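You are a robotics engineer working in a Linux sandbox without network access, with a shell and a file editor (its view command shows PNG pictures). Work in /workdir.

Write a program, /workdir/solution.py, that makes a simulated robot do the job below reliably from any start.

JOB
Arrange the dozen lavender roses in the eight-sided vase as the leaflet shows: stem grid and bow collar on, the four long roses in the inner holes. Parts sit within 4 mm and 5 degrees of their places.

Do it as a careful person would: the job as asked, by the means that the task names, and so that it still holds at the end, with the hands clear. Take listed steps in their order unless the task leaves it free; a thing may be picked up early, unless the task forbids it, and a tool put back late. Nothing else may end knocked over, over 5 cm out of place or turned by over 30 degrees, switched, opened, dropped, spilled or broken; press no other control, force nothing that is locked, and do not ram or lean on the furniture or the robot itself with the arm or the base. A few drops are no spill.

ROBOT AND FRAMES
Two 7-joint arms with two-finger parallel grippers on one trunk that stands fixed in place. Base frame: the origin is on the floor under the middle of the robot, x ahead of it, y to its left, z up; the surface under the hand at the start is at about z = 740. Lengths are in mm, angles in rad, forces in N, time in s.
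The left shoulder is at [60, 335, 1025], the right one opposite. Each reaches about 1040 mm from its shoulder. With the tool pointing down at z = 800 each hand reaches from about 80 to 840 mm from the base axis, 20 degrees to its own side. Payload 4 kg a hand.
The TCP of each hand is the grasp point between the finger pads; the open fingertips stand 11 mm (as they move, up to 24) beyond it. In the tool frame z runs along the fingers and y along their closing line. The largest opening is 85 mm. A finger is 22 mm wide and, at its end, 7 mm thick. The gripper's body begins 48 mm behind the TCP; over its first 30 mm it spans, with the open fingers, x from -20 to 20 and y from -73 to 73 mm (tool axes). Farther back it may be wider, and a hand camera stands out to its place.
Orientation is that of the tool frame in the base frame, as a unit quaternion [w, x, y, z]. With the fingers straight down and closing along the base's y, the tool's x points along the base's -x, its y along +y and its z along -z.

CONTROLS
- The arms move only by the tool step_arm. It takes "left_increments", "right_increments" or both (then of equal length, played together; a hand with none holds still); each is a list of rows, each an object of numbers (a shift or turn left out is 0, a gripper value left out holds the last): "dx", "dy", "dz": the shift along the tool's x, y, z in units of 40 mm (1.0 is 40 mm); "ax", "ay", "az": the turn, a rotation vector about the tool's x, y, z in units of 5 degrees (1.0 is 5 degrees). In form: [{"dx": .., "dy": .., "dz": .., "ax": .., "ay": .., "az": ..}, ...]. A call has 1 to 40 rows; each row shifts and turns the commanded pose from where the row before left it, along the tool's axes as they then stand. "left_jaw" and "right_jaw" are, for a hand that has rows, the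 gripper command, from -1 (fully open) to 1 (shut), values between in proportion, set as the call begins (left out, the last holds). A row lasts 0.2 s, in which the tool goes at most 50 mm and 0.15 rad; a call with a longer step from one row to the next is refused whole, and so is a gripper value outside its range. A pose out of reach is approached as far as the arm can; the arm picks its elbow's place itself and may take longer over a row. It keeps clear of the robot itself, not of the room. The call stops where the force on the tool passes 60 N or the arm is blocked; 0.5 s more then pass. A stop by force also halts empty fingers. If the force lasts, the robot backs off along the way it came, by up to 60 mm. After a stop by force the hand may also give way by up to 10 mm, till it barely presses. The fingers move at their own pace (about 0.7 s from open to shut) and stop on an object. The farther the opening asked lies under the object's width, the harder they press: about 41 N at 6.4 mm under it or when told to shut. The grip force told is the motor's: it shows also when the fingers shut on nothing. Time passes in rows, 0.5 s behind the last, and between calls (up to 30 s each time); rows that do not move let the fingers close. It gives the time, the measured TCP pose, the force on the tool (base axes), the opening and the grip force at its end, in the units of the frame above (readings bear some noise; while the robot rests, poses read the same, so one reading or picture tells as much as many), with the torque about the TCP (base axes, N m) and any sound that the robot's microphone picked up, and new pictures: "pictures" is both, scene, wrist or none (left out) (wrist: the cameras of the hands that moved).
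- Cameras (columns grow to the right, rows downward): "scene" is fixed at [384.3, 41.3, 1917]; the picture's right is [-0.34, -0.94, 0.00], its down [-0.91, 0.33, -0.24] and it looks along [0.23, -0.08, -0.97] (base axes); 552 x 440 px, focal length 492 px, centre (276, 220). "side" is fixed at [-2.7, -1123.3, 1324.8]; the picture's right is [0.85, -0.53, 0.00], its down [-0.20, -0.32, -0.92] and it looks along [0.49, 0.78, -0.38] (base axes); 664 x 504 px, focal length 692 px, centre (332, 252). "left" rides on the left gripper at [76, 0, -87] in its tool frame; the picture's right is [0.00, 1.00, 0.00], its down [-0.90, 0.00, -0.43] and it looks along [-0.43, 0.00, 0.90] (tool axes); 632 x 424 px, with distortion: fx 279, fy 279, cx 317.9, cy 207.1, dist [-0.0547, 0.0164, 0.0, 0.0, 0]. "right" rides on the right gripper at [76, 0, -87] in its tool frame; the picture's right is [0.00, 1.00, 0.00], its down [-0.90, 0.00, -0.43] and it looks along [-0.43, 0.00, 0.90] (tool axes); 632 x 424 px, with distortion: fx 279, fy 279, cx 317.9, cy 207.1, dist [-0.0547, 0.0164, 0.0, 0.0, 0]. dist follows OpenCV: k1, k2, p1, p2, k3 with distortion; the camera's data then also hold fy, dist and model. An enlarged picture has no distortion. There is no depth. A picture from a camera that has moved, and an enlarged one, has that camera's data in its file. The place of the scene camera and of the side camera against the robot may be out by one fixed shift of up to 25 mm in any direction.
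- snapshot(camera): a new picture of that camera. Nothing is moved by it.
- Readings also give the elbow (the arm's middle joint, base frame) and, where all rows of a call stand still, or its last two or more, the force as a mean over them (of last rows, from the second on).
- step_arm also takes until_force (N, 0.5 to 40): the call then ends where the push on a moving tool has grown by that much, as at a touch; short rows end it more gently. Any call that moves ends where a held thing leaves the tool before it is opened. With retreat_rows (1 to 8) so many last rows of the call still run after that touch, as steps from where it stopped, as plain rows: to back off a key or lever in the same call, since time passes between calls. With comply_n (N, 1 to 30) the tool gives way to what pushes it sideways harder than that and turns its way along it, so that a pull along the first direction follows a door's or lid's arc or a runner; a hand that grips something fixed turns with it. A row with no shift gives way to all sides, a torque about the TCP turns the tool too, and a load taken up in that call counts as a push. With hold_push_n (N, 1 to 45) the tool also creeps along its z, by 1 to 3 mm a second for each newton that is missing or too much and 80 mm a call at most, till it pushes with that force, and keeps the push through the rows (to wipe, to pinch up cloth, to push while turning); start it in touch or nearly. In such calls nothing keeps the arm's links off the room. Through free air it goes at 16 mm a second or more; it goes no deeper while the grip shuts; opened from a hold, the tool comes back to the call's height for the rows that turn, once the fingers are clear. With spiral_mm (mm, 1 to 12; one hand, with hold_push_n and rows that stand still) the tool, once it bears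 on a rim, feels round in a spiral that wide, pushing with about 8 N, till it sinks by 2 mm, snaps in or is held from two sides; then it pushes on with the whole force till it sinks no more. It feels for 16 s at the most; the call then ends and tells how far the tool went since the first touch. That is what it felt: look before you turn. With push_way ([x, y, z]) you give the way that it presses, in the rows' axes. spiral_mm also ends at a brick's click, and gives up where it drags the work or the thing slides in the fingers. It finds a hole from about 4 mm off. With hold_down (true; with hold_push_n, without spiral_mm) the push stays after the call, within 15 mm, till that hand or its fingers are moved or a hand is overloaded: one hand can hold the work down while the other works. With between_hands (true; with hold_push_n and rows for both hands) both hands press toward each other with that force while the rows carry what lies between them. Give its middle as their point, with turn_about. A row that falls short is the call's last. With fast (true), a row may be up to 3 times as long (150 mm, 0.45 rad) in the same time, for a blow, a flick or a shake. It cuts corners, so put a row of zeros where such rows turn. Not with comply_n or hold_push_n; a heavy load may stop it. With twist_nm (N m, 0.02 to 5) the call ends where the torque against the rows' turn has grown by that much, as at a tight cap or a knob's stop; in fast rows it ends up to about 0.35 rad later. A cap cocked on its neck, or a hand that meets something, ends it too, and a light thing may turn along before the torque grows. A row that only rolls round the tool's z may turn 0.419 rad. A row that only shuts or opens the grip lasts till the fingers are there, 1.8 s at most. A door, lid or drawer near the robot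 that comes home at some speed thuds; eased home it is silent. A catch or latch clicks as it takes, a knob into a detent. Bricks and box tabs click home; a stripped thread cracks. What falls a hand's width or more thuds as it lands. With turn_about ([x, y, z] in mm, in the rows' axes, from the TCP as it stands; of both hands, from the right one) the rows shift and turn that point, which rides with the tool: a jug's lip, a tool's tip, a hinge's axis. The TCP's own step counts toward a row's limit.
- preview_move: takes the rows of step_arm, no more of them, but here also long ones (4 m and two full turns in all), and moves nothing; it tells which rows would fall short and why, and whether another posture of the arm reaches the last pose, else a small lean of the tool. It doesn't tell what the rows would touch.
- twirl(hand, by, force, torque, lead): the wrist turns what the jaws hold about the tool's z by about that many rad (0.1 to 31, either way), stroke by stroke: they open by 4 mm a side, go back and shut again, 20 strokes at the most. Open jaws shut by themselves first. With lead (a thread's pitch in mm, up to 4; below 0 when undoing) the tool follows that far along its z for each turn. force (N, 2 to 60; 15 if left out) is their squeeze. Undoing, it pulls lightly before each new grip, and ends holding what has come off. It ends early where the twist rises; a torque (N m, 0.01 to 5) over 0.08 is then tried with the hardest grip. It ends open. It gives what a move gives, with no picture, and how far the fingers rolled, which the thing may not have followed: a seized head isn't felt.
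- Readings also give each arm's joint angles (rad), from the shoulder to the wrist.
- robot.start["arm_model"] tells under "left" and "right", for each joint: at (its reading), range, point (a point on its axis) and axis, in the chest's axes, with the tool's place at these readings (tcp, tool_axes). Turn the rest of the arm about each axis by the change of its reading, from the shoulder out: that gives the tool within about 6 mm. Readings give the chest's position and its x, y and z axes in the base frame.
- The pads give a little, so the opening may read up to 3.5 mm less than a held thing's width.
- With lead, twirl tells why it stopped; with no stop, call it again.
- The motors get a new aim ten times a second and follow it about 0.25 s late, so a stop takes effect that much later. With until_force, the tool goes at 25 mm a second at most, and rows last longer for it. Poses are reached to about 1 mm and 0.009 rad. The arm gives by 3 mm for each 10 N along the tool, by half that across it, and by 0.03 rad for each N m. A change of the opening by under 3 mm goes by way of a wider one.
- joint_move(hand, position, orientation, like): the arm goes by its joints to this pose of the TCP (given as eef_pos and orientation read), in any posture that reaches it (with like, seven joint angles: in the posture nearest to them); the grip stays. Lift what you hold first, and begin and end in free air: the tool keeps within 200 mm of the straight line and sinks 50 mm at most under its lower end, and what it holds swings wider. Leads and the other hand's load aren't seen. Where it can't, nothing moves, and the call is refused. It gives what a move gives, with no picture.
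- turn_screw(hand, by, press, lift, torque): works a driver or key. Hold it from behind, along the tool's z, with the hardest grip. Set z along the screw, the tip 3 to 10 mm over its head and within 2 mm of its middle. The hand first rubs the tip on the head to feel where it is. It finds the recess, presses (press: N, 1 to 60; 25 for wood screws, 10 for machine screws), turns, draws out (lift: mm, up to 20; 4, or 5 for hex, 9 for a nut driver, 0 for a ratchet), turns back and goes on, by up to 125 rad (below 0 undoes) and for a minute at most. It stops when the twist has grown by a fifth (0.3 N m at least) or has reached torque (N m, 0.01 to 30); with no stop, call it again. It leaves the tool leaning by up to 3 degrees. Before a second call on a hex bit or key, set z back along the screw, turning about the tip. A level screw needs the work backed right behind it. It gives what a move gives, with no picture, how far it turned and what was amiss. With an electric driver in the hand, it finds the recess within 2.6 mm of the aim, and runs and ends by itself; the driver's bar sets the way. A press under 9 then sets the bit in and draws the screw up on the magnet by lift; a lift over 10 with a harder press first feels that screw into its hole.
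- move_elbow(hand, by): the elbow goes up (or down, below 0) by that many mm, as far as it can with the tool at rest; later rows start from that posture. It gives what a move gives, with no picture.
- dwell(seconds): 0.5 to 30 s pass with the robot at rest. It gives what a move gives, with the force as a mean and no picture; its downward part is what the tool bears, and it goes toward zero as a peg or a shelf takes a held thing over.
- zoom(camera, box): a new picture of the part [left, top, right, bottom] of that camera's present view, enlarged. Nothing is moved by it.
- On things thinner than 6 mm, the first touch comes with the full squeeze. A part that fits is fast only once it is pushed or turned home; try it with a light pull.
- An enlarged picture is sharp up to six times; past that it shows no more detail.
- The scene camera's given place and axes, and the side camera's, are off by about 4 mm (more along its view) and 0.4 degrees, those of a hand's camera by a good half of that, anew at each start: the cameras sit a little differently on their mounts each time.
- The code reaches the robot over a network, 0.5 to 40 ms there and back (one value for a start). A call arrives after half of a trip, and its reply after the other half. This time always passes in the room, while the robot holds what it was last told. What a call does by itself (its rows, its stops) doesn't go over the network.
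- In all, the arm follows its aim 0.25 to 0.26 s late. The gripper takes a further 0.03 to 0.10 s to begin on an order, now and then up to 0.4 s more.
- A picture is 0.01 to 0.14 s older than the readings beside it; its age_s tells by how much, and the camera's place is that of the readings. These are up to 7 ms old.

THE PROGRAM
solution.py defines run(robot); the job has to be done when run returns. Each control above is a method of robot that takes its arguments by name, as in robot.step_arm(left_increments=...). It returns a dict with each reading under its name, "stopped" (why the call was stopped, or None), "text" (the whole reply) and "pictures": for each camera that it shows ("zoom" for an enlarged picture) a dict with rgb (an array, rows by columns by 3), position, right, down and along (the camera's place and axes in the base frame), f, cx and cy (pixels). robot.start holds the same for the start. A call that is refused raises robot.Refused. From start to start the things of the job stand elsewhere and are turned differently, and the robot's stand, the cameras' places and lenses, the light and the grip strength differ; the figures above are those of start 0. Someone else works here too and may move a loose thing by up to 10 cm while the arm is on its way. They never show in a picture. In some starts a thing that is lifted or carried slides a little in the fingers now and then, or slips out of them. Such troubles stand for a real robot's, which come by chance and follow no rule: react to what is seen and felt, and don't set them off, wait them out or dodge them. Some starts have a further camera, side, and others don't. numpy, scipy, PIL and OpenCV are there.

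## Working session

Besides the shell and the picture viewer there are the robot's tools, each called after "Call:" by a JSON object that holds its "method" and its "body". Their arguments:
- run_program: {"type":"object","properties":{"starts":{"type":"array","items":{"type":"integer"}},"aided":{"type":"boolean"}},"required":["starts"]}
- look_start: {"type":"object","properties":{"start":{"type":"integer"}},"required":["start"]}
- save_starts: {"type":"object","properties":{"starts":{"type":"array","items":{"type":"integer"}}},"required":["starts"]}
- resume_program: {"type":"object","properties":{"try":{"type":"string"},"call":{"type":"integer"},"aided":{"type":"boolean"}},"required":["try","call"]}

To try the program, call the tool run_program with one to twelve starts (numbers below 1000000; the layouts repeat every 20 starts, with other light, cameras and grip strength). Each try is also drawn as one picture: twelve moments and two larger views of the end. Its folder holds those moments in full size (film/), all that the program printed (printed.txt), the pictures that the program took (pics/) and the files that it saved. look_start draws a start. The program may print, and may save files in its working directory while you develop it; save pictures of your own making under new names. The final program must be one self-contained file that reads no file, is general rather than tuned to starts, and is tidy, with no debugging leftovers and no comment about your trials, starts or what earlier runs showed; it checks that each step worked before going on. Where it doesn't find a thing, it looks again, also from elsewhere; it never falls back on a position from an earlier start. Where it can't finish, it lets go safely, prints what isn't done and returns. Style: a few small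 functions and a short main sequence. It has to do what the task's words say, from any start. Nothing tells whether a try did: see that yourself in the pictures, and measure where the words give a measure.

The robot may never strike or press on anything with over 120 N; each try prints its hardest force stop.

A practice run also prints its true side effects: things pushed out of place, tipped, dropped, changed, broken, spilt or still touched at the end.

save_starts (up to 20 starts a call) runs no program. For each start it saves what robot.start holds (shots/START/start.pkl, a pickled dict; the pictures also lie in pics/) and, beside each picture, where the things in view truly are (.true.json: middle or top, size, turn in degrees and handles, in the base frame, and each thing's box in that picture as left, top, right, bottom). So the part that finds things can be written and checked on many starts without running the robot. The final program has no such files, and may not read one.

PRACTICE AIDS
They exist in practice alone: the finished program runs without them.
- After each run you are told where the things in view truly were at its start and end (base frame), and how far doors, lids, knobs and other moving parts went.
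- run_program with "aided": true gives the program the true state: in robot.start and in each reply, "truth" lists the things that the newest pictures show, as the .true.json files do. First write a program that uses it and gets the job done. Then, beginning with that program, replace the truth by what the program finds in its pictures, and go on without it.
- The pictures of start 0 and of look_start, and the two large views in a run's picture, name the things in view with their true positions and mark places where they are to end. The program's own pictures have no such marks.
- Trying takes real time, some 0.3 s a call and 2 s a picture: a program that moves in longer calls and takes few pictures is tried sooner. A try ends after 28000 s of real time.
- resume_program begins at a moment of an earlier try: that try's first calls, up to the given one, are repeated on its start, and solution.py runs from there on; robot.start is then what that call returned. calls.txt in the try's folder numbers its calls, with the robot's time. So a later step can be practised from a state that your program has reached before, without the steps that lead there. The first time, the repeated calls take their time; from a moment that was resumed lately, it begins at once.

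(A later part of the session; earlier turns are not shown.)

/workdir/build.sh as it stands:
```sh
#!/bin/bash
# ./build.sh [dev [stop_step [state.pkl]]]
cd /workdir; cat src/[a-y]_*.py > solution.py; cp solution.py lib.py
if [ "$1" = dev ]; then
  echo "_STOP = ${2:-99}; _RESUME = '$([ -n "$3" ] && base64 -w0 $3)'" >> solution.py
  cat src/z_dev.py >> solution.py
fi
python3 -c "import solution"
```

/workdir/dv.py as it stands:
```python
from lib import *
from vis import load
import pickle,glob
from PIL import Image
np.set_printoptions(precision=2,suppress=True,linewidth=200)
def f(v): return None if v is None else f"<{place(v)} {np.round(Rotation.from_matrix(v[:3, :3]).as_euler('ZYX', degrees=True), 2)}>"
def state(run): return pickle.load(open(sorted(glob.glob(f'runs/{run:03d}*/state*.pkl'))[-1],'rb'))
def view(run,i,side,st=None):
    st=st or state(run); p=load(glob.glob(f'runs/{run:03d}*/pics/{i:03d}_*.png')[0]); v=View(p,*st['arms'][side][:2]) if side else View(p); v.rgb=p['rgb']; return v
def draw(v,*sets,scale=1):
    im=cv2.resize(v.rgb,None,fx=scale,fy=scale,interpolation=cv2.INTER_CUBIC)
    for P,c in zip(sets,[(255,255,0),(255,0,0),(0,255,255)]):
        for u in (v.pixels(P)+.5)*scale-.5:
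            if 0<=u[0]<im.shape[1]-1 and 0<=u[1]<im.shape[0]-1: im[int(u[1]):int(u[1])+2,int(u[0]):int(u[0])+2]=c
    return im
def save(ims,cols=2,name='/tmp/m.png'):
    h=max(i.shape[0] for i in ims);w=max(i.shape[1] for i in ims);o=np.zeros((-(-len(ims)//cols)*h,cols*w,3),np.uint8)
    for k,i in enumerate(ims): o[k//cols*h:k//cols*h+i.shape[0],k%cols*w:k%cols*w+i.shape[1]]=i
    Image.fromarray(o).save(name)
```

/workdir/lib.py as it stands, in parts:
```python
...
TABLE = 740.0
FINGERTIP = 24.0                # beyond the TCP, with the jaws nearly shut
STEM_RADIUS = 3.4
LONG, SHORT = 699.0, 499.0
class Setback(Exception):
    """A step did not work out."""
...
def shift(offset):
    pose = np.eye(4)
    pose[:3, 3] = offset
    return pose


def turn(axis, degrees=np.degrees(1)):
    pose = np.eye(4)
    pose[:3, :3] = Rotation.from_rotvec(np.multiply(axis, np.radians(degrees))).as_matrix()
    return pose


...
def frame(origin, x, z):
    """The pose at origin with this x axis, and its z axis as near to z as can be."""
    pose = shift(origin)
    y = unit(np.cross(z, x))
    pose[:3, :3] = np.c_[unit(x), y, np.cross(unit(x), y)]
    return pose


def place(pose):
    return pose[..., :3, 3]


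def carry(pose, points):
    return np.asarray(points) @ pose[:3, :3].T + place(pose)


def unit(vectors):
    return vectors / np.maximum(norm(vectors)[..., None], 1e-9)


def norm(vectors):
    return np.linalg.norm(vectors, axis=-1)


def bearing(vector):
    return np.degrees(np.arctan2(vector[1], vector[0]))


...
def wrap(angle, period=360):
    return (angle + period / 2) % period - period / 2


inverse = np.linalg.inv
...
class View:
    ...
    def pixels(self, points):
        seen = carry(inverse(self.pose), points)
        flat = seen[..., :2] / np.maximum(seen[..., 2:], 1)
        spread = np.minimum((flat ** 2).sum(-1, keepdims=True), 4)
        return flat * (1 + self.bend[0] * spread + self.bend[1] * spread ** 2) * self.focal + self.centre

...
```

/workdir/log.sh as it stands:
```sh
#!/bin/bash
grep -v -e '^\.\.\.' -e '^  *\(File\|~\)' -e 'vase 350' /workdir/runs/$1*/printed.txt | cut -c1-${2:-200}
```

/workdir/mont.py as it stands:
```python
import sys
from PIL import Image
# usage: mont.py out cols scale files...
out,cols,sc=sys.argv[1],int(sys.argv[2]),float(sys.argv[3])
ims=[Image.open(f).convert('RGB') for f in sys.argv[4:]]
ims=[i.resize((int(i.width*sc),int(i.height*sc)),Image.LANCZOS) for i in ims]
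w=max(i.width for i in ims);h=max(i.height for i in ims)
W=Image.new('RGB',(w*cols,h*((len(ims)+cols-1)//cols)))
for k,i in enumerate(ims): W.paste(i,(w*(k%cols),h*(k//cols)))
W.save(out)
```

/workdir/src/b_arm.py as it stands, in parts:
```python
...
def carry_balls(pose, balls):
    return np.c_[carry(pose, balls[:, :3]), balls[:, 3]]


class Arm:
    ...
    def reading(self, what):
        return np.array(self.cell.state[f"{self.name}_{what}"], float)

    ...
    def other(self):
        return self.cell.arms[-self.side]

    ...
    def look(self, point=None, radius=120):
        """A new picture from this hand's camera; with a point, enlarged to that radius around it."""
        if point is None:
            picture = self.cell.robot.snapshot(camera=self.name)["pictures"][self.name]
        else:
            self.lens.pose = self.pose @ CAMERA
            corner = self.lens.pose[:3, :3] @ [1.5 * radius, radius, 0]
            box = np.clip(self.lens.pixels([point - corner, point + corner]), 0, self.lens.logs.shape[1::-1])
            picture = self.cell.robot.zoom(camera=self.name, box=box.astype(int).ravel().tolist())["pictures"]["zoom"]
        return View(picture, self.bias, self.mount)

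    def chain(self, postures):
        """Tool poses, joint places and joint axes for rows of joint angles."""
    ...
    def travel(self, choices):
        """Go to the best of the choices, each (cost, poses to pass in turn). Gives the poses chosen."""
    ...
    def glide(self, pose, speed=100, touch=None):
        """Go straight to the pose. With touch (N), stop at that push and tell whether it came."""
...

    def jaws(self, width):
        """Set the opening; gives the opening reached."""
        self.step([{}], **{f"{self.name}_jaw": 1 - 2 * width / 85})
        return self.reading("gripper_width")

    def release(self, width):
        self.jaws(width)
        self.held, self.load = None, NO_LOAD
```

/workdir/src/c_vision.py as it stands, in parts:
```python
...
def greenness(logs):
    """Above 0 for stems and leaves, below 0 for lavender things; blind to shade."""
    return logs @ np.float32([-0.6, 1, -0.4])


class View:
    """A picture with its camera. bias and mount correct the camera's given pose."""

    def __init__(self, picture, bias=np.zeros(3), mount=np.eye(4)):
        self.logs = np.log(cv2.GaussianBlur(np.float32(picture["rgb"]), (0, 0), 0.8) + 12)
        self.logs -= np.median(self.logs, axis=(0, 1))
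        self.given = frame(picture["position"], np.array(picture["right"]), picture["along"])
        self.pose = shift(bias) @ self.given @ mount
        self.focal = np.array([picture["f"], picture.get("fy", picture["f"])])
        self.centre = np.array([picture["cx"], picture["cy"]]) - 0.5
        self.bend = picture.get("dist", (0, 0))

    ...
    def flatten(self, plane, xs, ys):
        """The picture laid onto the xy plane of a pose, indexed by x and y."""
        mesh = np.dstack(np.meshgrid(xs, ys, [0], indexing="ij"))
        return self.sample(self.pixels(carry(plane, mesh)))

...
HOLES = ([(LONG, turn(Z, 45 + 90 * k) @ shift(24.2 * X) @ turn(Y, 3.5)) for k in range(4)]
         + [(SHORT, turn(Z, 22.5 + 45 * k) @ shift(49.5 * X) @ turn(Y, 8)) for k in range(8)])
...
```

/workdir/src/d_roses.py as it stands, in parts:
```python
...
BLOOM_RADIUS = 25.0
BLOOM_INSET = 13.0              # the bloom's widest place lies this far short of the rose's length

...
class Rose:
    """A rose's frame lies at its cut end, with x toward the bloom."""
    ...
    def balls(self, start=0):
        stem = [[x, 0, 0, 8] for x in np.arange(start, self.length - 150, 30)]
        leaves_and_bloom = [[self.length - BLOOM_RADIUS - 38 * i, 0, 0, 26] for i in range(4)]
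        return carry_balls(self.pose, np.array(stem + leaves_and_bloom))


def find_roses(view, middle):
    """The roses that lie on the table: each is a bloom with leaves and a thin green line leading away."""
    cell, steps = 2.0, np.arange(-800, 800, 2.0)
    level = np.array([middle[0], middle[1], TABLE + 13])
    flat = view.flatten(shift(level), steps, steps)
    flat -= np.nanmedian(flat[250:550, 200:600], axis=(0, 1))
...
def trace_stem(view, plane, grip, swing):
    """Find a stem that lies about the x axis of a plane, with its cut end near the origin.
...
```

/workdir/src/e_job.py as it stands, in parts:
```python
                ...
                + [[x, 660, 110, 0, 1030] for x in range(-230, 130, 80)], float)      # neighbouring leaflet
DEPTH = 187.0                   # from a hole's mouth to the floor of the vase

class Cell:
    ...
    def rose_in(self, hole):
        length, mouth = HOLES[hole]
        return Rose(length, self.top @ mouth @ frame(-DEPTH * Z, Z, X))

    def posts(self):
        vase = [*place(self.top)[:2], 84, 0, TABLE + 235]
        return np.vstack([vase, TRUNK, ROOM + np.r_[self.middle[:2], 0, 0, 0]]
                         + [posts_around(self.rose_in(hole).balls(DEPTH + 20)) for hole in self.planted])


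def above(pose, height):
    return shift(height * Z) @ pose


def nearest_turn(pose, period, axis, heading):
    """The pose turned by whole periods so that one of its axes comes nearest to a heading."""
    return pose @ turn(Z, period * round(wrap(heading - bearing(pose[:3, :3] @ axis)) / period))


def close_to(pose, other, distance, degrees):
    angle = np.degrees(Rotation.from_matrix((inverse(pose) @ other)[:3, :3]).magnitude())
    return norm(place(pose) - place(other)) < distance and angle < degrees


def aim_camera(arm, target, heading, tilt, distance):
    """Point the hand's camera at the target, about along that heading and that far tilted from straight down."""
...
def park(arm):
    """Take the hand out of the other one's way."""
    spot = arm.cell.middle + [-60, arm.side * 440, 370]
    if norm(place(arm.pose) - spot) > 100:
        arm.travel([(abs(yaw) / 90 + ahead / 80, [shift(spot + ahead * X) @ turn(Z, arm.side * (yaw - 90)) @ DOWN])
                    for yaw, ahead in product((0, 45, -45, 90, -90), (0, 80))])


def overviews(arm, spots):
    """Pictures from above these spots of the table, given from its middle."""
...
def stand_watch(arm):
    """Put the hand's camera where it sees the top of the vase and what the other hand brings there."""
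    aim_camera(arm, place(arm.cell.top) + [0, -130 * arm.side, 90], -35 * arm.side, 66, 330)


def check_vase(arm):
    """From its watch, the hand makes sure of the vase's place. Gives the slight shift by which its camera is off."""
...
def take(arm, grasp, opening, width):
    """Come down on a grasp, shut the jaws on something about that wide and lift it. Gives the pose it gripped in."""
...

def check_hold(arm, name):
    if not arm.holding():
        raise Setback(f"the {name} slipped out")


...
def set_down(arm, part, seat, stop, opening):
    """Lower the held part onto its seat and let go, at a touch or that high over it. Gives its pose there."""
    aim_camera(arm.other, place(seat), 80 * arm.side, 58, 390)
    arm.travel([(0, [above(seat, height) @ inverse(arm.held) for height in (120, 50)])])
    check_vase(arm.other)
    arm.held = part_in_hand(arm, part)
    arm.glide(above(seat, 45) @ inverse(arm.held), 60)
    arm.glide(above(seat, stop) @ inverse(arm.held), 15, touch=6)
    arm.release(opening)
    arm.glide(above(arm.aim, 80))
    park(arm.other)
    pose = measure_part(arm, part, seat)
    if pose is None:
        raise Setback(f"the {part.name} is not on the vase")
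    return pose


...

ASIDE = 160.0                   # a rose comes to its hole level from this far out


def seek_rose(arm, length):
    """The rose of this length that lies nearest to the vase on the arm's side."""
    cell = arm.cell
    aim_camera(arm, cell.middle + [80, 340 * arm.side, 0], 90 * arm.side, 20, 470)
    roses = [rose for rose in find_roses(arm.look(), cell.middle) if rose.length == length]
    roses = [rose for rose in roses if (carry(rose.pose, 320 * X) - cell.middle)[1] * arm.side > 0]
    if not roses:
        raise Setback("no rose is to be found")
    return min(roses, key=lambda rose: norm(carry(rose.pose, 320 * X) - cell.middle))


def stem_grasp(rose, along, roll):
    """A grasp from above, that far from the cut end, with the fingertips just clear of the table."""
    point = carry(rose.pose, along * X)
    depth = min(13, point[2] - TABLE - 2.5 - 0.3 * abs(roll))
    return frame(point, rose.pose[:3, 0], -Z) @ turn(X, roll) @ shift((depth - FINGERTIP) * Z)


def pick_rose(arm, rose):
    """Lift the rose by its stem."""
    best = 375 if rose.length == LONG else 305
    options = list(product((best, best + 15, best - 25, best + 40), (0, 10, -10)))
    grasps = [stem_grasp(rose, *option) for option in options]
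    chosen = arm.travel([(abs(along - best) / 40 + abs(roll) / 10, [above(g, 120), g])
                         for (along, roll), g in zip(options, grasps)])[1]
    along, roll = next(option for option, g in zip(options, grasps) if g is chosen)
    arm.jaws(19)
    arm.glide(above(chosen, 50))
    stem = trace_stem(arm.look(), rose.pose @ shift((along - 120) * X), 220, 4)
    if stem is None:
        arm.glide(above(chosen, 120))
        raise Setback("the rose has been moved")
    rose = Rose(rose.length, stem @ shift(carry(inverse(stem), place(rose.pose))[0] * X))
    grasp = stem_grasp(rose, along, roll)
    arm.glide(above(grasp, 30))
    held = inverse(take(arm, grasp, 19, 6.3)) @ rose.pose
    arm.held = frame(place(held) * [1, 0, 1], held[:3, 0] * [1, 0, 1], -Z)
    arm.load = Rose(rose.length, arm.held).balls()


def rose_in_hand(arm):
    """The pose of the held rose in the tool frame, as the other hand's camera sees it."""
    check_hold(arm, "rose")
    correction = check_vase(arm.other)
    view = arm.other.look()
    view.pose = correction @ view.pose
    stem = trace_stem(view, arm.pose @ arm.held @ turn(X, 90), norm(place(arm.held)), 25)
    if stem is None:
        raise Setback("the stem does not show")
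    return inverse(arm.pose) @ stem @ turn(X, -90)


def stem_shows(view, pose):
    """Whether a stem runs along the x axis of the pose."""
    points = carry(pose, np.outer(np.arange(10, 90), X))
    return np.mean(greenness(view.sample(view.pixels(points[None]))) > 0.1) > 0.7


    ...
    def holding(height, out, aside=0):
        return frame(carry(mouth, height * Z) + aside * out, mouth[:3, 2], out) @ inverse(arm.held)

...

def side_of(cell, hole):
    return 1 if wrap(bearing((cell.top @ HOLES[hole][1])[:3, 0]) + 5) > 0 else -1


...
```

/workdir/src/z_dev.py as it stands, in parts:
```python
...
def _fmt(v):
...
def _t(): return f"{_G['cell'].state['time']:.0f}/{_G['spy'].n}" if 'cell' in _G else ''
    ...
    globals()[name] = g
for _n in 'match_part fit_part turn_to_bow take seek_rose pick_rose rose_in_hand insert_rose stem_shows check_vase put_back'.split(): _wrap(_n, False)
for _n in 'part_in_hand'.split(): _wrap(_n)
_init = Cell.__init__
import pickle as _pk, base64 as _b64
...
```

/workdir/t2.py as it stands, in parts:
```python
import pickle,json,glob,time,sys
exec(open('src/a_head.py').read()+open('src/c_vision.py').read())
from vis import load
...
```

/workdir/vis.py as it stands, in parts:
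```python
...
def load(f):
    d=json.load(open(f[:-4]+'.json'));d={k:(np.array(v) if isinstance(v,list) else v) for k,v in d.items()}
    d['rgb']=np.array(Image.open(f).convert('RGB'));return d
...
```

```bash
cd /workdir && ./log.sh 016 | grep -v -e pick_rose -e check_vase; ls runs/016*;ls runs/016*/pics/*.png | xargs -n1 basename | tr '\n' ' '
```

```text
      TRUE eight(450,40,840 y-68 t0) stem (450,39,938 y-68 t0) bow c(446,37,933 y-67 t0) long (596,412,754 y180 t88) long (417,54,1109 y-90 t4) long (596,-243,754 y180 t88) long (596,-332,754 y180 t88
===== 214/142 step 4 plant_next <[449.9  39.  945.8] [22.3 -0.1  0. ]>
220/145 seek_rose left 699.00 -> Rose699<[944.5 414.8 743.5] [-179.6   -1.8    0. ]>
    232/153 glide touch False [570.  412.2 766.6] left [-0.1  0.4  0.1] F [0.  0.6 0.4] w 18.6
236/156 take left 19 6.30 -> <[570.  412.1 766.6] [-179.9   -1.9  179.8]>
      TRUE long (597,413,884 y-178 t88) ribbo(380,696,853 y-180 t0)
243/159 fit_part  grid on the vase -> (<[449.4  39.  946.4] [22.3 -0.1  0. ]> 0.87)
      TRUE long (508,241,1329 y-106 t1)
243/160 rose_in_hand left -> <[-375.     0.   -21.8] [  0.   -4.9 180. ]>
243/160 insert_rose SETBACK the rose has turned in the fingers
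243/160 !!!!! SETBACK the rose has turned in the fingers
245/163 fit_part  grid on the vase -> (<[449.4  39.  946.3] [22.3 -0.1  0. ]> 0.89)
      TRUE long (507,238,1331 y-106 t3)
245/164 rose_in_hand left -> <[-374.9   -0.   -22.9] [  0.   -5.1 180. ]>
249/168 stem_shows  -> True
      TRUE long (468,80,1303 y-106 t3)
    252/169 glide touch False [ 469.8   90.3 1295.4] left [-0.2 -0.  -0.2] F [ 0.2  0.6 -0.9] w 6.0
    259/170 glide touch True [ 466.2   82.9 1133.2] left [ 0.7  2.2 24.8] F [-0.8 -0.7  0.6] w 6.0
262/172 insert_rose left 0 -> None
      TRUE long (464,71,1109 y-106 t4)
===== 262/172 step 5 plant_next <[449.9  39.  945.8] [22.3 -0.1  0. ]>
268/175 seek_rose right 699.00 -> Rose699<[ 946.6 -243.2  743.5] [180.   -1.8   0. ]>
      TRUE folde(464,-508,775 y-90 t0)
    287/185 glide touch False [ 572.5 -244.6  766.2] left [ 0.4 -1.  -0.3] F [0.2 0.5 0. ] w 19.1
291/188 take right 19 6.30 -> <[ 572.5 -244.6  766.2] [ 179.9   -1.8 -179.9]>
      TRUE long (596,-244,885 y177 t88)
298/191 fit_part  grid on the vase -> (<[449.3  38.9 946.5] [22.3 -0.1  0. ]> 0.87)
      TRUE long (551,-129,1332 y111 t3)
298/192 rose_in_hand right -> <[-374.6    0.     8.8] [  0.   -0.6 180. ]>
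302/196 stem_shows  -> True
      TRUE long (493,20,1305 y111 t4)
    304/197 glide touch False [ 496.9    9.  1293.2] left [ 0.1 -0.5 -0.5] F [-0.2  0.3 -1. ] w 6.1
    312/198 glide touch True [ 488.4   11.6 1130.9] left [ 2.5 -2.1 23.5] F [-0.2  0.3  0.4] w 6.1
315/200 insert_rose right 3 -> None
      TRUE long (483,24,1109 y111 t4)
===== 315/200 step 6 plant_next <[449.9  39.  945.8] [22.3 -0.1  0. ]>
320/203 seek_rose right 699.00 -> Rose699<[ 944.6 -331.3  743.5] [-180.    -1.8    0. ]>
    332/211 glide touch False [ 570.  -332.3  765.9] left [-0.1  0.2 -0.6] F [0.3 1.  0. ] w 19.2
336/214 take right 19 6.30 -> <[ 570.7 -332.5  766.4] [-179.8   -1.9  179.9]>
      TRUE long (595,-333,886 y175 t88)
343/217 fit_part  grid on the vase -> (<[449.3  38.9 946.5] [22.3 -0.1  0. ]> 0.86)
      TRUE long (431,-165,1331 y90 t3)
343/218 rose_in_hand right -> <[-376.4    0.     8.8] [  0.   -0.6 180. ]>
347/222 stem_shows  -> True
      TRUE long (431,-4,1306 y90 t3)
    350/223 glide touch False [ 432.   -15.4 1295.8] left [ 0.  -0.2 -0. ] F [ 0.   0.3 -0.3] w 6.3
    357/224 glide touch True [ 435.7   -8.1 1132.1] left [-0.9 -2.9 23. ] F [ 0.6  1.2 -0.4] w 6.3
360/226 insert_rose right 2 -> None
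      TRUE long (436,5,1109 y90 t4)
===== 360/226 step 7 plant_next <[449.9  39.  945.8] [22.3 -0.1  0. ]>
366/229 seek_rose right 499.00 -> Rose499<[220.5 -79.8 743.5] [ 0.  -2.5  0. ]>
    380/237 glide touch False [564.2 -77.4 768.8] left [-0.5  0.1 -1. ] F [-1.1 -0.2  0.4] w 19.6
384/240 take SETBACK the grasp missed
      TRUE short(477,-81,754 y-2 t87) rose (864,26,873 y-90 t0)
384/240 !!!!! SETBACK the grasp missed
391/244 seek_rose right 499.00 -> Rose499<[222.7 -76.2 743.5] [-1.5 -2.5  0. ]>
    405/252 glide touch False [566.7 -82.9 769.8] left [-0.1  0.4  0. ] F [ 0.5  0.5 -0.6] w 18.8
408/255 take SETBACK the grasp missed
      TRUE short(481,-79,754 y-90 t87) short(474,-142,754 y-1 t87)
408/255 !!!!! SETBACK the grasp missed
416/259 seek_rose right 499.00 -> Rose499<[227.  -68.9 743.5] [-2.8 -2.5  0. ]>
    429/267 glide touch True [570.9 -82.5 790.4] left [-0.   0.6 20.6] F [ 0.1 -0.5  0.2] w 18.7
431/269 take SETBACK the grasp missed
      TRUE short(481,-91,754 y-88 t87)
431/269 !!!!! SETBACK the grasp missed
GAVE UP the grasp missed
mounts [('left', array([-0.8, -1.4, -1. ]), '<[2.2 0.  3.7] [0.1 0.  0.3]>'), ('right', array([ 0. ,  0. , -0.6]), '<[1.3 1.1 0.3] [-0.  -0.1 -0.1]>')] real 274 cpu 10
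END eight(450,40,840 y-68 t0) stem (450,39,938 y-68 t0) bow c(446,37,933 y-67 t0) long (464,71,1109 y-106 t4) long (417,54,1109 y-90 t4) long (483,23,1109 y111 t4) long (436,5,1109 y90 t4) short(474,3
calls.txt
film
film.png
pics
printed.txt
solution.py
state04_142.pkl
state05_172.pkl
state06_200.pkl
state07_226.pkl
172_scene.png 173_right.png 174_left.png 175_side.png 178_left.png 185_left.png 194_zoom.png 195_right.png 198_zoom.png 199_right.png 203_zoom.png 211_right.png 220_right.png 229_zoom.png 230_left.png 234_zoom.png 242_right.png 249_right.png 257_zoom.png 258_left.png 263_zoom.png 271_right.png 277_right.png 287_right.png 293_right.png 303_right.png 309_right.png 315_side.png 316_scene.png 
```

```bash
cd /workdir && cat > t8.py <<'E'
from dv import *
v=view(13,127,-1,state(14))
c=np.array([450,39.5,740]);d=unit((c-place(v.pose))*[1,1,0]);side=np.cross(Z,d)
pl=frame(c,side,-d)
fl=cv2.remap(v.rgb,np.float32(v.pixels(c+np.arange(-130,130,.5)[None,:,None]*side+np.arange(240,-10,-.5)[:,None,None]*Z)),None,cv2.INTER_CUBIC)
fl[::40]=255;fl[:,20::40]=255
v=view(16,277,-1);a=v.rgb
b=load('runs/002_start0/pics/002_zoom.png')['rgb']
save([fl,a,b,view(16,271,-1).rgb])
E
python3 t8.py
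```

```text
(no output)
```

View /tmp/m.png

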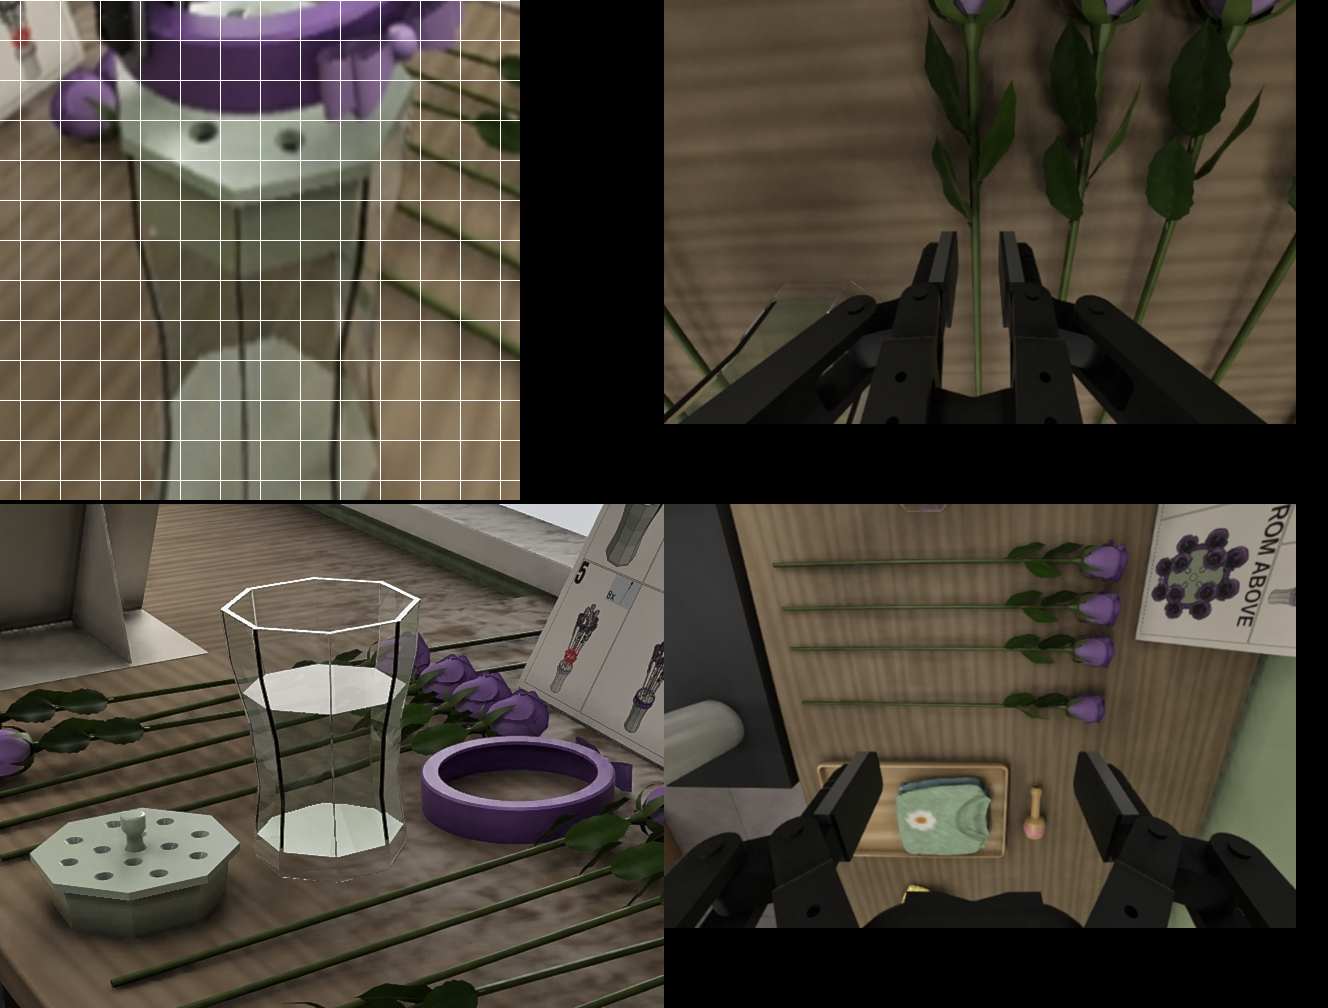

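```bash
cd /workdir && python3 - <<'E'
p='src/e_job.py';s=open(p).read()
s=s.replace("vase = [*place(self.top)[:2], 84, 0, TABLE + 235]","vase = VASE_BODY + np.r_[place(self.top)[:2], 0, TABLE, TABLE]")
s=s.replace("DEPTH = 187.0 ","VASE_BODY = np.array([[0, 0, 62, 0, 120], [0, 0, 72, 120, 180], [0, 0, 84, 180, 235]])\nDEPTH = 187.0 ")
s=s.replace('''def nearest_turn''','''def behind(pose, distance):
    return pose @ shift(-distance * Z)


def nearest_turn''',1)
for h in (110,30,130): s=s.replace(f"above(grasp, {h})",f"behind(grasp, {h})")
s=s.replace("above(chosen,","behind(chosen,").replace("[above(g, 120), g]","[behind(g, 120), behind(g, 60), g]")
s=s.replace("in zip(options, grasps)])[1]","in zip(options, grasps)])[-1]")
s=s.replace("(best, best + 15, best - 25, best + 40), (0, 10, -10)","(best, best + 10, best - 30, best - 55), (0, 12, -12)")
open(p,'w').write(s)
E
./build.sh dev 99 runs/016*/state07_226.pkl
```

```text
(no output)
```

Call:
{"method": "resume_program", "body": {"try": "016_start5", "call": 226, "aided": true}}

```text
start 5: the program ran to its end; ended at 367 s after 16 calls; force stops 0; side effects: none; picture: runs/017_start5/film.png
truly, at the start (base frame, mm): eight-sided vase middle [450.0, 40.0, 840.0], turned -67.0 degrees; stem grid middle [292.0, 40.0, 774.0], turned -67.0 degrees; bow collar middle [630.0, 40.0, 755.0], turned 90.0 degrees; long lavender rose middle [596.0, 412.0, 754.0], turned 180.0 degrees; long lavender rose middle [596.0, 323.0, 754.0], turned 180.0 degrees; long lavender rose middle [596.0, -243.0, 754.0], turned 180.0 degrees; long lavender rose middle [596.0, -332.0, 754.0], turned 180.0 degrees; short lavender rose middle [474.0, 368.0, 754.0], turned 0.0 degrees; short lavender rose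 middle [474.0, 278.0, 754.0], turned 0.0 degrees; short lavender rose middle [474.0, 218.0, 754.0], turned 0.0 degrees; short lavender rose middle [474.0, 158.0, 754.0], turned 0.0 degrees; short lavender rose middle [474.0, -78.0, 754.0], turned 0.0 degrees; short lavender rose middle [474.0, -138.0, 754.0], turned 0.0 degrees; short lavender rose middle [474.0, -198.0, 754.0], turned 0.0 degrees; short lavender rose middle [474.0, -288.0, 754.0], turned 0.0 degrees
truly, at the end (base frame, mm): eight-sided vase middle [450.0, 40.0, 840.0], turned -67.0 degrees; stem grid middle [449.0, 40.0, 938.0], turned -67.0 degrees; bow collar middle [443.0, 37.0, 933.0], turned -60.0 degrees; long lavender rose middle [510.0, 386.0, 762.0], turned -122.0 degrees; long lavender rose middle [412.0, 51.0, 1108.0], turned -101.0 degrees; long lavender rose middle [482.0, 24.0, 1108.0], turned 112.0 degrees; long lavender rose middle [436.0, 5.0, 1109.0], turned 91.0 degrees; short lavender rose middle [474.0, 368.0, 754.0], turned 0.0 degrees; short lavender rose middle [474.0, 278.0, 754.0], turned 0.0 degrees; short lavender rose middle [474.0, 218.0, 754.0], turned 0.0 degrees; short lavender rose middle [474.0, 160.0, 754.0], turned 0.0 degrees; short lavender rose middle [476.0, -54.0, 754.0], turned 6.0 degrees; short lavender rose middle [518.0, -82.0, 754.0], turned -86.0 degrees; short lavender rose middle [474.0, -198.0, 754.0], turned 0.0 degrees; short lavender rose middle [474.0, -288.0, 754.0], turned 0.0 degrees; folded baby t-shirt middle [464.0, -508.0, 775.0], turned -90.0 degrees
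82,754 y-86 t87) short(474,-198,754 y0 t87) short(474,-288,754 y0 t87) folde(464,-508,775 y-90 t0)
.............................................................................................................................................................................................................................................................................................................................................................................................................................................................................................................................................................................................................................................................................................................................................................................................................................................................................................................................................................................................................................................................................................................................................................................................................................................................................................................................................................................................................................................................................................................................................................................................................................................................................................................................................................................................................................................................................................................................................................................................................................................................................................................................................................................................................................................................................................................................................................................................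...................................................................................................
```

```bash
cd /workdir && ./log.sh 017 | grep -v -e pick_rose -e check_vase; ls runs/017*;ls runs/017*/pics/*.png | xargs -n1 basename | tr '\n' ' '
```

```text
      TRUE eight(450,40,840 y-67 t0) stem (449,40,938 y-67 t0) bow c(443,37,933 y-60 t0) long (510,386,762 y-122 t89) long (412,51,1108 y-101 t5) long (482,24,1108 y112 t5) long (436,5,1109 y91 t4) sh
===== 355/230 step 7 plant_next <[449.9  39.  945.8] [22.3 -0.1  0. ]>
360/233 seek_rose right 499.00 -> Rose499<[223.4 -81.4 743.5] [ 5.9 -2.5 -0. ]>
      TRUE folde(464,-508,775 y-90 t0)
362/234 !!!!! SETBACK the right arm finds no clear way
363/236 seek_rose right 499.00 -> Rose499<[223.4 -81.4 743.5] [ 5.9 -2.5  0. ]>
364/237 !!!!! SETBACK the right arm finds no clear way
365/239 seek_rose right 499.00 -> Rose499<[223.4 -81.4 743.5] [ 5.9 -2.5  0. ]>
366/240 !!!!! SETBACK the right arm finds no clear way
GAVE UP the right arm finds no clear way
mounts [('left', array([-0.8, -1.4, -1. ]), '<[2.2 0.  3.7] [0.1 0.  0.3]>'), ('right', array([ 0. ,  0. , -0.6]), '<[1.3 1.1 0.3] [-0.  -0.1 -0.1]>')] real 25 cpu 4
END eight(450,40,840 y-67 t0) stem (449,40,938 y-67 t0) bow c(443,37,933 y-60 t0) long (510,386,762 y-122 t89) long (412,51,1108 y-101 t5) long (482,24,1108 y112 t5) long (436,5,1109 y91 t4) short(474
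calls.txt
film
film.png
pics
printed.txt
solution.py
state07_230.pkl
271_scene.png 272_right.png 273_left.png 274_side.png 277_right.png 280_right.png 283_right.png 285_side.png 286_scene.png 
```

```bash
cd /workdir && python3 mont.py /tmp/m.png 2 1 runs/017*/pics/{277_right,286_scene,273_left,285_side}.png
```

```text
(no output)
```

View /tmp/m.png

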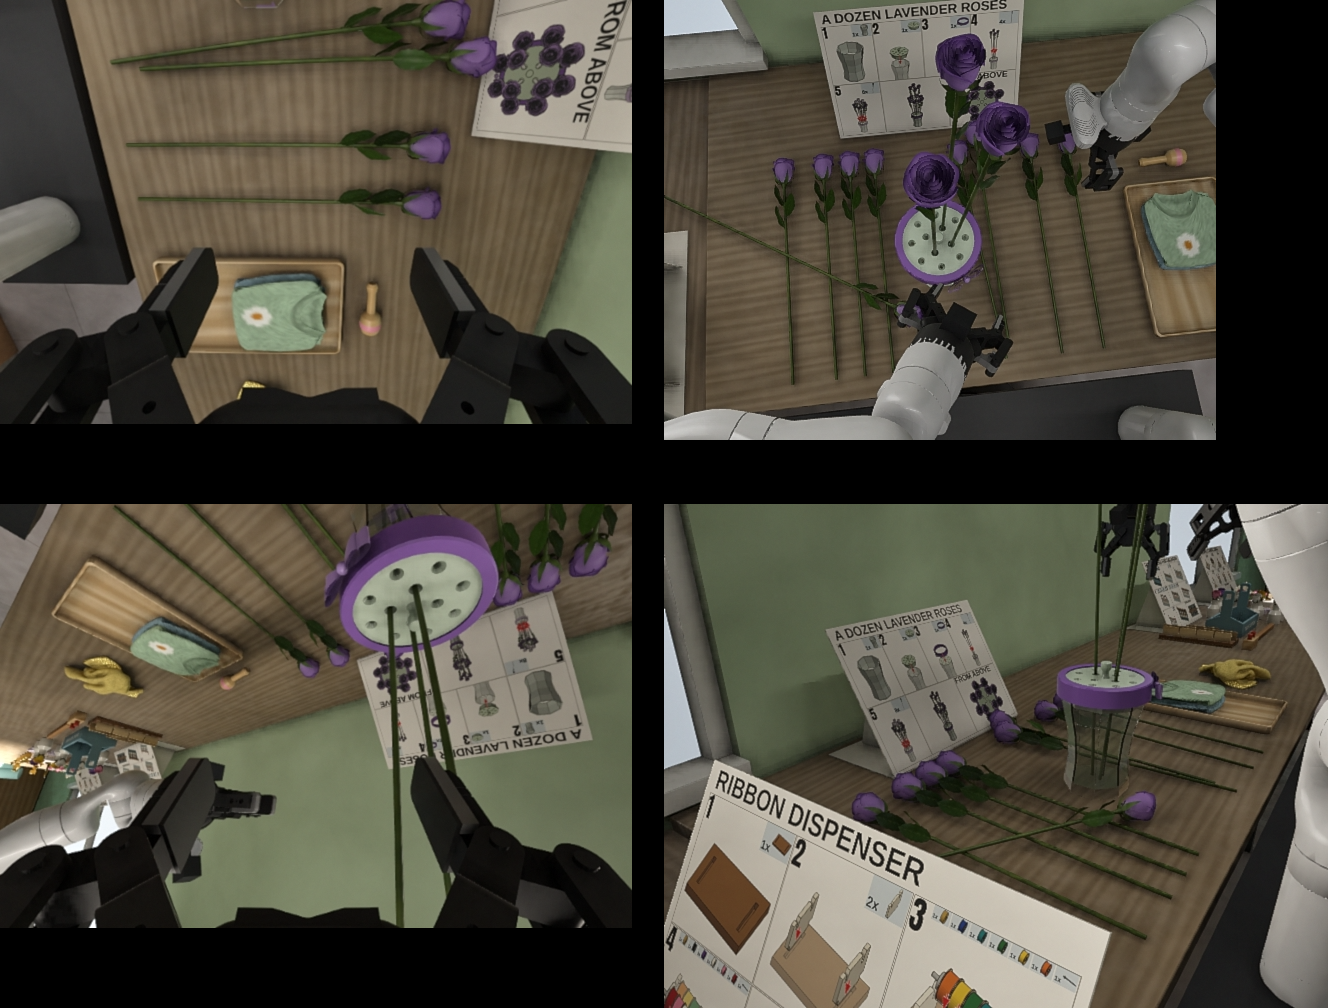

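```bash
cd /workdir && python3 - <<'E'
p='src/c_vision.py';s=open(p).read()
s=s.replace('''bias and mount correct the camera's given pose."""

    def __init__(self, picture, bias=np.zeros(3), mount=np.eye(4)):''','''bias and mount correct the camera's given pose, tint its colour cast."""

    def __init__(self, picture, bias=np.zeros(3), mount=np.eye(4), tint=None):''')
s=s.replace('''        self.logs -= np.median(self.logs, axis=(0, 1))
''','''        self.tint = np.median(self.logs, axis=(0, 1)) if tint is None else tint
        self.logs -= self.tint + np.median(self.logs - self.tint)
''')
open(p,'w').write(s)

p='src/b_arm.py';s=open(p).read()
s=s.replace("View(picture, self.bias, self.mount)","View(picture, self.bias, self.mount, self.lens.tint)")
s=s.replace('''    def jaws(self, width):''','''    def feed(self, poses, touch):
        """Take the held thing through these poses, making up for each miss. Tells whether it touched on the way."""
        mend = np.zeros(3)
        for pose in poses:
            if self.glide(shift(mend) @ pose @ inverse(self.held), 25, touch):
                return True
            mend += 0.6 * (place(pose) - place(self.pose @ self.held))
        return False

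    def jaws(self, width):''')
open(p,'w').write(s)

p='src/d_roses.py';s=open(p).read()
s=s.replace('''        return carry_balls(self.pose, np.array(stem + leaves_and_bloom))
''','''        return carry_balls(self.pose, np.array(stem + leaves_and_bloom))

    def gap(self, point):
        """How far a point is from the lying rose, seen from above."""
        along, aside, _ = carry(inverse(self.pose), point)
        return min(np.hypot(along - np.clip(along, start, self.length), aside) - radius
                   for start, radius in ((0, STEM_RADIUS), (self.length - LEAFY + 20, 20)))
''')
s=s.replace("BLOOM_INSET = 13.0 ","LEAFY = 165.0                   # the length that leaves and bloom take up\nBLOOM_INSET = 13.0 ")
s+='''def stem_shows(view, pose, start):
    """Whether a stem runs along the x axis of the pose, from x = start on."""
    facing = frame(place(pose), pose[:3, 0], place(view.pose) - place(pose))
    colours = view.flatten(facing, start + np.arange(45), [-1.5, 0, 1.5])
    return ((greenness(colours) > 0.1) & (colours.mean(2) < -0.1)).mean(0).max() > 0.7


'''
open(p,'w').write(s)

p='src/e_job.py';s=open(p).read()
s=s.replace('''    arm.glide(above(seat, 45) @ inverse(arm.held), 60)
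    arm.glide(above(seat, stop) @ inverse(arm.held), 15, touch=6)
''','''    arm.glide(above(seat, 60) @ inverse(arm.held))
    arm.feed([above(seat, height) for height in (45, 30, 18, stop)], 6)
''')
s=s.replace('''def check_hold(''','''def put_back(arm):
    """Lay the held thing down where it came from."""
    width = arm.reading("gripper_width")
    arm.travel([(0, [behind(arm.source, 130), arm.source])])
    arm.glide(arm.source, 25, touch=5)
    arm.release(width + 12)
    arm.glide(behind(arm.source, 130))


def check_hold(''')
a=s.index("def seek_rose");b=s.index("def side_of")
s=s[:a]+'''def stem_grasp(rose, along, roll):
    """A grasp from above, that far from the cut end, with the fingertips just clear of the table."""
    point = carry(rose.pose, along * X)
    depth = np.clip(point[2] - TABLE - 2.5 - 0.3 * abs(roll), 4, 13)
    return frame(point, rose.pose[:3, 0], -Z) @ turn(X, roll) @ shift((depth - FINGERTIP) * Z)


def grasp_options(arm, roses, length):
    """The ways to take a rose of this length: (cost, rose, distance from its cut end, roll of the hand)."""
    best = 385 if length == LONG else 305
    for rose in roses:
        if rose.length != length:
            continue
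        aside = (carry(rose.pose, best * X) - place(arm.cell.top))[1] * arm.side
        askew = abs(rose.pose[1, 0])                        # such a one would lie on top of the others
        for along in np.r_[best, length - LEAFY - 18:120:-35]:
            gap = min([other.gap(carry(rose.pose, along * X)) for other in roses if other is not rose] + [24])
            cost = abs(aside) / 100 + 9 * (aside < 0) - 5 * askew + (24 - gap) / 2 + abs(along - best) / 40
            for roll in (0, 12, -12, 24, -24):
                yield cost + abs(roll) / 10 + 9 * (along < LEAST_REACH), rose, along, roll


def seek_rose(arm, length):
    """Search the table for a rose of this length and go over it. Gives the rose and how to take it."""
    cell = arm.cell
    aim_camera(arm, cell.middle + [80, 320 * arm.side, 0], 90 * arm.side, 20, 470)
    for view in chain([arm.look()], overviews(arm, [(0, 280), (250, 280), (80, 480), (-230, 80), (280, 50)])):
        options = list(grasp_options(arm, find_roses(view, cell.middle), length))
        choices = [(cost, [behind(stem_grasp(*how), back) for back in (120, 60, 0)]) for cost, *how in options]
        if choices:
            stand_watch(arm.other)
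            chosen = arm.travel(choices)
            return next(option[1:] for option, choice in zip(options, choices) if choice[1] is chosen)
        park(arm.other)
    raise Setback("a rose is not to be found")


def pick_rose(arm, length):
    """Lift a rose of this length by its stem."""
    rose, along, roll = seek_rose(arm, length)
    arm.jaws(19)
    arm.glide(behind(arm.aim, -70))
    stem = trace_stem(arm.look(), rose.pose @ shift((along - 120) * X), 150, 4)
    if stem is None:
        arm.glide(behind(arm.aim, 70))
        raise Setback("the rose has been moved")
    rose = Rose(length, stem @ shift(carry(inverse(stem), place(rose.pose))[0] * X))
    grasp = stem_grasp(rose, along, roll)
    arm.glide(behind(grasp, 30))
    held = inverse(take(arm, grasp, 19, 6.3)) @ rose.pose
    arm.held = frame(place(held) * [1, 0, 1], held[:3, 0] * [1, 0, 1], -Z)
    arm.load = Rose(length, arm.held).balls()
    if along < LEAST_REACH:
        arm.source = shift(100 * arm.side * Y) @ arm.source
        put_back(arm)
        raise Setback("the rose lay too near the vase")


def measure_rose(arm, length):
    """Let the other hand's camera tell how the rose sits in the fingers."""
    check_hold(arm, "rose")
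    correction = check_vase(arm.other)
    view = arm.other.look()
    view.pose = correction @ view.pose
    expected, reach = arm.held, -place(arm.held)[0]
    stem = trace_stem(view, arm.pose @ expected @ turn(X, 90), reach, 25)
    if stem is None or abs(norm(place(stem) - place(arm.pose)) - reach) > 30:
        put_back(arm)
        raise Setback("the rose sat badly in the fingers")
    arm.held = inverse(arm.pose) @ stem @ turn(X, -90)
    arm.load = Rose(length, arm.held).balls()
    if not close_to(arm.held, expected, 60, 7):
        raise Setback("the rose has turned in the fingers")


def insert_rose(arm, hole):
    """Feed the stem down the hole till it stands on the floor of the vase, and let go."""
    length, mouth = HOLES[hole][0], arm.cell.top @ HOLES[hole][1]

    def stem(height, out):
        return frame(carry(mouth, height * Z), mouth[:3, 2], out)

    choices = []
    for heading in arm.side * np.arange(55, 140, 7):
        out = carry(turn(Z, heading), X)
        poses = [stem(height, out) @ inverse(arm.held) for height in np.linspace(HOVER, -DEPTH, 5)]
        choices.append((abs(wrap(heading - bearing(mouth[:3, 0]))) / 40, [shift(ASIDE * out) @ poses[0]] + poses))
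    outside, hover = arm.travel(choices)[:2]
    out = unit(place(outside) - place(hover))
    measure_rose(arm, length)
    arm.glide(stem(HOVER, out) @ inverse(arm.held))
    try:
        touched = (stem_shows(arm.other.look(carry(mouth, 40 * Z), 80), arm.pose @ arm.held, 5)
                   and arm.feed([stem(height, out) for height in (20, 6, -20, -DEPTH - 25)], 4.5))
    except Setback:
        touched = False
    if arm.holding() and not (touched and place(inverse(mouth) @ arm.pose @ arm.held)[2] < 20 - DEPTH):
        arm.glide(stem(HOVER, out) @ inverse(arm.held), 50)
        arm.glide(shift(ASIDE * out) @ arm.aim)
        raise Setback("the stem did not find its hole")
    arm.release(18)
    arm.glide(shift(ASIDE * out) @ arm.aim)


def plant_rose(cell, hole):
    arm = cell.arms[side_of(cell, hole)]
    if arm.holding():
        stand_watch(arm.other)
    else:
        pick_rose(arm, HOLES[hole][0])
    insert_rose(arm, hole)
    if not stem_shows(arm.other.look(place(cell.top) + 30 * Z, 80), cell.rose_in(hole).pose, DEPTH + 20):
        raise Setback("the rose does not stand in its hole")
    cell.planted.append(hole)


'''+s[b:]
s=s.replace('''ASIDE = 160.0                   # a rose comes to its hole level from this far out
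''','''ASIDE, HOVER = 160.0, 35.0      # a stem's end comes to its hole from this far out, this high over it
LEAST_REACH = DEPTH + 50        # a stem must reach this far out of the fingers
''')
s=s.replace("tries=3","tries=6")
open(p,'w').write(s)
p='src/z_dev.py';s=open(p).read()
s=s.replace("take seek_rose pick_rose rose_in_hand insert_rose stem_shows check_vase put_back","take seek_rose insert_rose stem_shows put_back")
s=s.replace("_init = Cell","""_mr = measure_rose
def measure_rose(arm, length):
    try: _mr(arm, length)
    finally: print(_t(), 'held', _fmt(arm.held))
_init = Cell""")
open(p,'w').write(s)
E
./build.sh dev
```

```text
(no output)
```

Call:
{"method": "run_program", "body": {"starts": [0,1], "aided": true}}

```text
start 0: the program ran to its end; ended at 155 s after 91 calls; force stops 0; side effects: dz collar is still touched; picture: runs/018_start0/film.png
truly, at the start (base frame, mm): eight-sided vase middle [550.0, -10.0, 840.0], turned -68.0 degrees; stem grid middle [391.0, -12.0, 774.0], turned -70.0 degrees; bow collar middle [730.0, -10.0, 755.0], turned 90.0 degrees; long lavender rose middle [696.0, 362.0, 754.0], turned 180.0 degrees; long lavender rose middle [696.0, 273.0, 754.0], turned 180.0 degrees; long lavender rose middle [696.0, -293.0, 754.0], turned 180.0 degrees; long lavender rose middle [695.0, -382.0, 754.0], turned 180.0 degrees; short lavender rose middle [574.0, 318.0, 754.0], turned 0.0 degrees; short lavender rose middle [574.0, 228.0, 754.0], turned 0.0 degrees; short lavender rose middle [574.0, 168.0, 754.0], turned 0.0 degrees; short lavender rose middle [574.0, 108.0, 754.0], turned 0.0 degrees; short lavender rose middle [574.0, -128.0, 754.0], turned 0.0 degrees; short lavender rose middle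 [574.0, -188.0, 754.0], turned 0.0 degrees; short lavender rose middle [574.0, -248.0, 754.0], turned 0.0 degrees; short lavender rose middle [574.0, -338.0, 754.0], turned 0.0 degrees
truly, at the end (base frame, mm): eight-sided vase middle [550.0, -10.0, 840.0], turned -68.0 degrees; stem grid middle [551.0, -10.0, 938.0], turned -68.0 degrees; bow collar middle [727.0, -13.0, 888.0], turned 87.0 degrees; long lavender rose middle [696.0, 362.0, 754.0], turned 180.0 degrees; long lavender rose middle [696.0, 273.0, 754.0], turned 180.0 degrees; long lavender rose middle [696.0, -293.0, 754.0], turned 180.0 degrees; long lavender rose middle [695.0, -382.0, 754.0], turned 180.0 degrees; short lavender rose middle [574.0, 318.0, 754.0], turned 0.0 degrees; short lavender rose middle [574.0, 228.0, 754.0], turned 0.0 degrees; short lavender rose middle [574.0, 168.0, 754.0], turned 0.0 degrees; short lavender rose middle [574.0, 108.0, 754.0], turned 0.0 degrees; short lavender rose middle [574.0, -128.0, 754.0], turned 0.0 degrees; short lavender rose middle [574.0, -188.0, 754.0], turned 0.0 degrees; short lavender rose middle [574.0, -248.0, 754.0], turned 0.0 degrees; short lavender rose middle [574.0, -338.0, 754.0], turned 0.0 degrees; rose vase leaflet middle [965.0, 16.0, 873.0], turned -92.0 degrees
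4,-188,754 y0 t87) short(574,-248,754 y0 t87) short(574,-338,754 y0 t87) rose (965,16,873 y-92 t0)
.............................................................................................................................................................................................................................................................................................................................................................................................................................................................................................................................................................................................................................................................................................................................................................................................................................................................................................................................................................................................................................................................................................................................................................................................................................................................................................................................................................................................................................................................................................................................................................................................................................................................................................................................................................................................................................................................................................................................................................................................................................................................................................................................................................................................................................................................................................................................................................................................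...................................................................................................

start 1: the program ran to its end; ended at 681 s after 398 calls; force stops 0; side effects: dz short is still touched; picture: runs/018_start1/film.png
truly, at the start (base frame, mm): eight-sided vase middle [441.0, 143.0, 840.0], turned -86.0 degrees; stem grid middle [292.0, 140.0, 774.0], turned -68.0 degrees; bow collar middle [630.0, 140.0, 755.0], turned 90.0 degrees; long lavender rose middle [596.0, 512.0, 754.0], turned 180.0 degrees; long lavender rose middle [596.0, 423.0, 754.0], turned 180.0 degrees; long lavender rose middle [596.0, -143.0, 754.0], turned 180.0 degrees; long lavender rose middle [596.0, -232.0, 754.0], turned 180.0 degrees; short lavender rose middle [474.0, 468.0, 754.0], turned 0.0 degrees; short lavender rose middle [474.0, 378.0, 754.0], turned 0.0 degrees; short lavender rose middle [474.0, 318.0, 754.0], turned 0.0 degrees; short lavender rose middle [474.0, 258.0, 754.0], turned 0.0 degrees; short lavender rose middle [474.0, 22.0, 754.0], turned 0.0 degrees; short lavender rose middle [474.0, -38.0, 754.0], turned 0.0 degrees; short lavender rose middle [474.0, -98.0, 754.0], turned 0.0 degrees; short lavender rose middle [474.0, -188.0, 754.0], turned 0.0 degrees
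truly, at the end (base frame, mm): eight-sided vase middle [441.0, 143.0, 840.0], turned -86.0 degrees; stem grid middle [442.0, 143.0, 938.0], turned -86.0 degrees; bow collar middle [437.0, 144.0, 933.0], turned -92.0 degrees; long lavender rose middle [467.0, 172.0, 1108.0], turned -101.0 degrees; long lavender rose middle [416.0, 170.0, 1108.0], turned -83.0 degrees; long lavender rose middle [470.0, 115.0, 1108.0], turned 110.0 degrees; long lavender rose middle [420.0, 111.0, 1108.0], turned 75.0 degrees; short lavender rose middle [474.0, 468.0, 754.0], turned 0.0 degrees; short lavender rose middle [474.0, 378.0, 754.0], turned 0.0 degrees; short lavender rose middle [474.0, 318.0, 754.0], turned 0.0 degrees; short lavender rose middle [474.0, 261.0, 754.0], turned 1.0 degrees; short lavender rose middle [474.0, 22.0, 754.0], turned 0.0 degrees; short lavender rose middle [587.0, -38.0, 1227.0], turned 114.0 degrees; short lavender rose middle [474.0, -98.0, 754.0], turned 0.0 degrees; short lavender rose middle [474.0, -188.0, 754.0], turned 0.0 degrees
74,22,754 y0 t87) short(587,-38,1227 y114 t9) short(474,-98,754 y0 t87) short(474,-188,754 y0 t87)
.....................................................................................................................................................................................................................................................................................................................................................................................................................................................................................................................................................................................................................................................................................................................................................................................................................................................................................................................................................................................................................................................................................................................................................................................................................................................................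...........................................................................................................................................................................................................................................................................................................................................................................................................................................................................................................................................................................................................................................................................................................................................................................................................................................................................................................................................................................................................................................................................................................................................................................................................................
```

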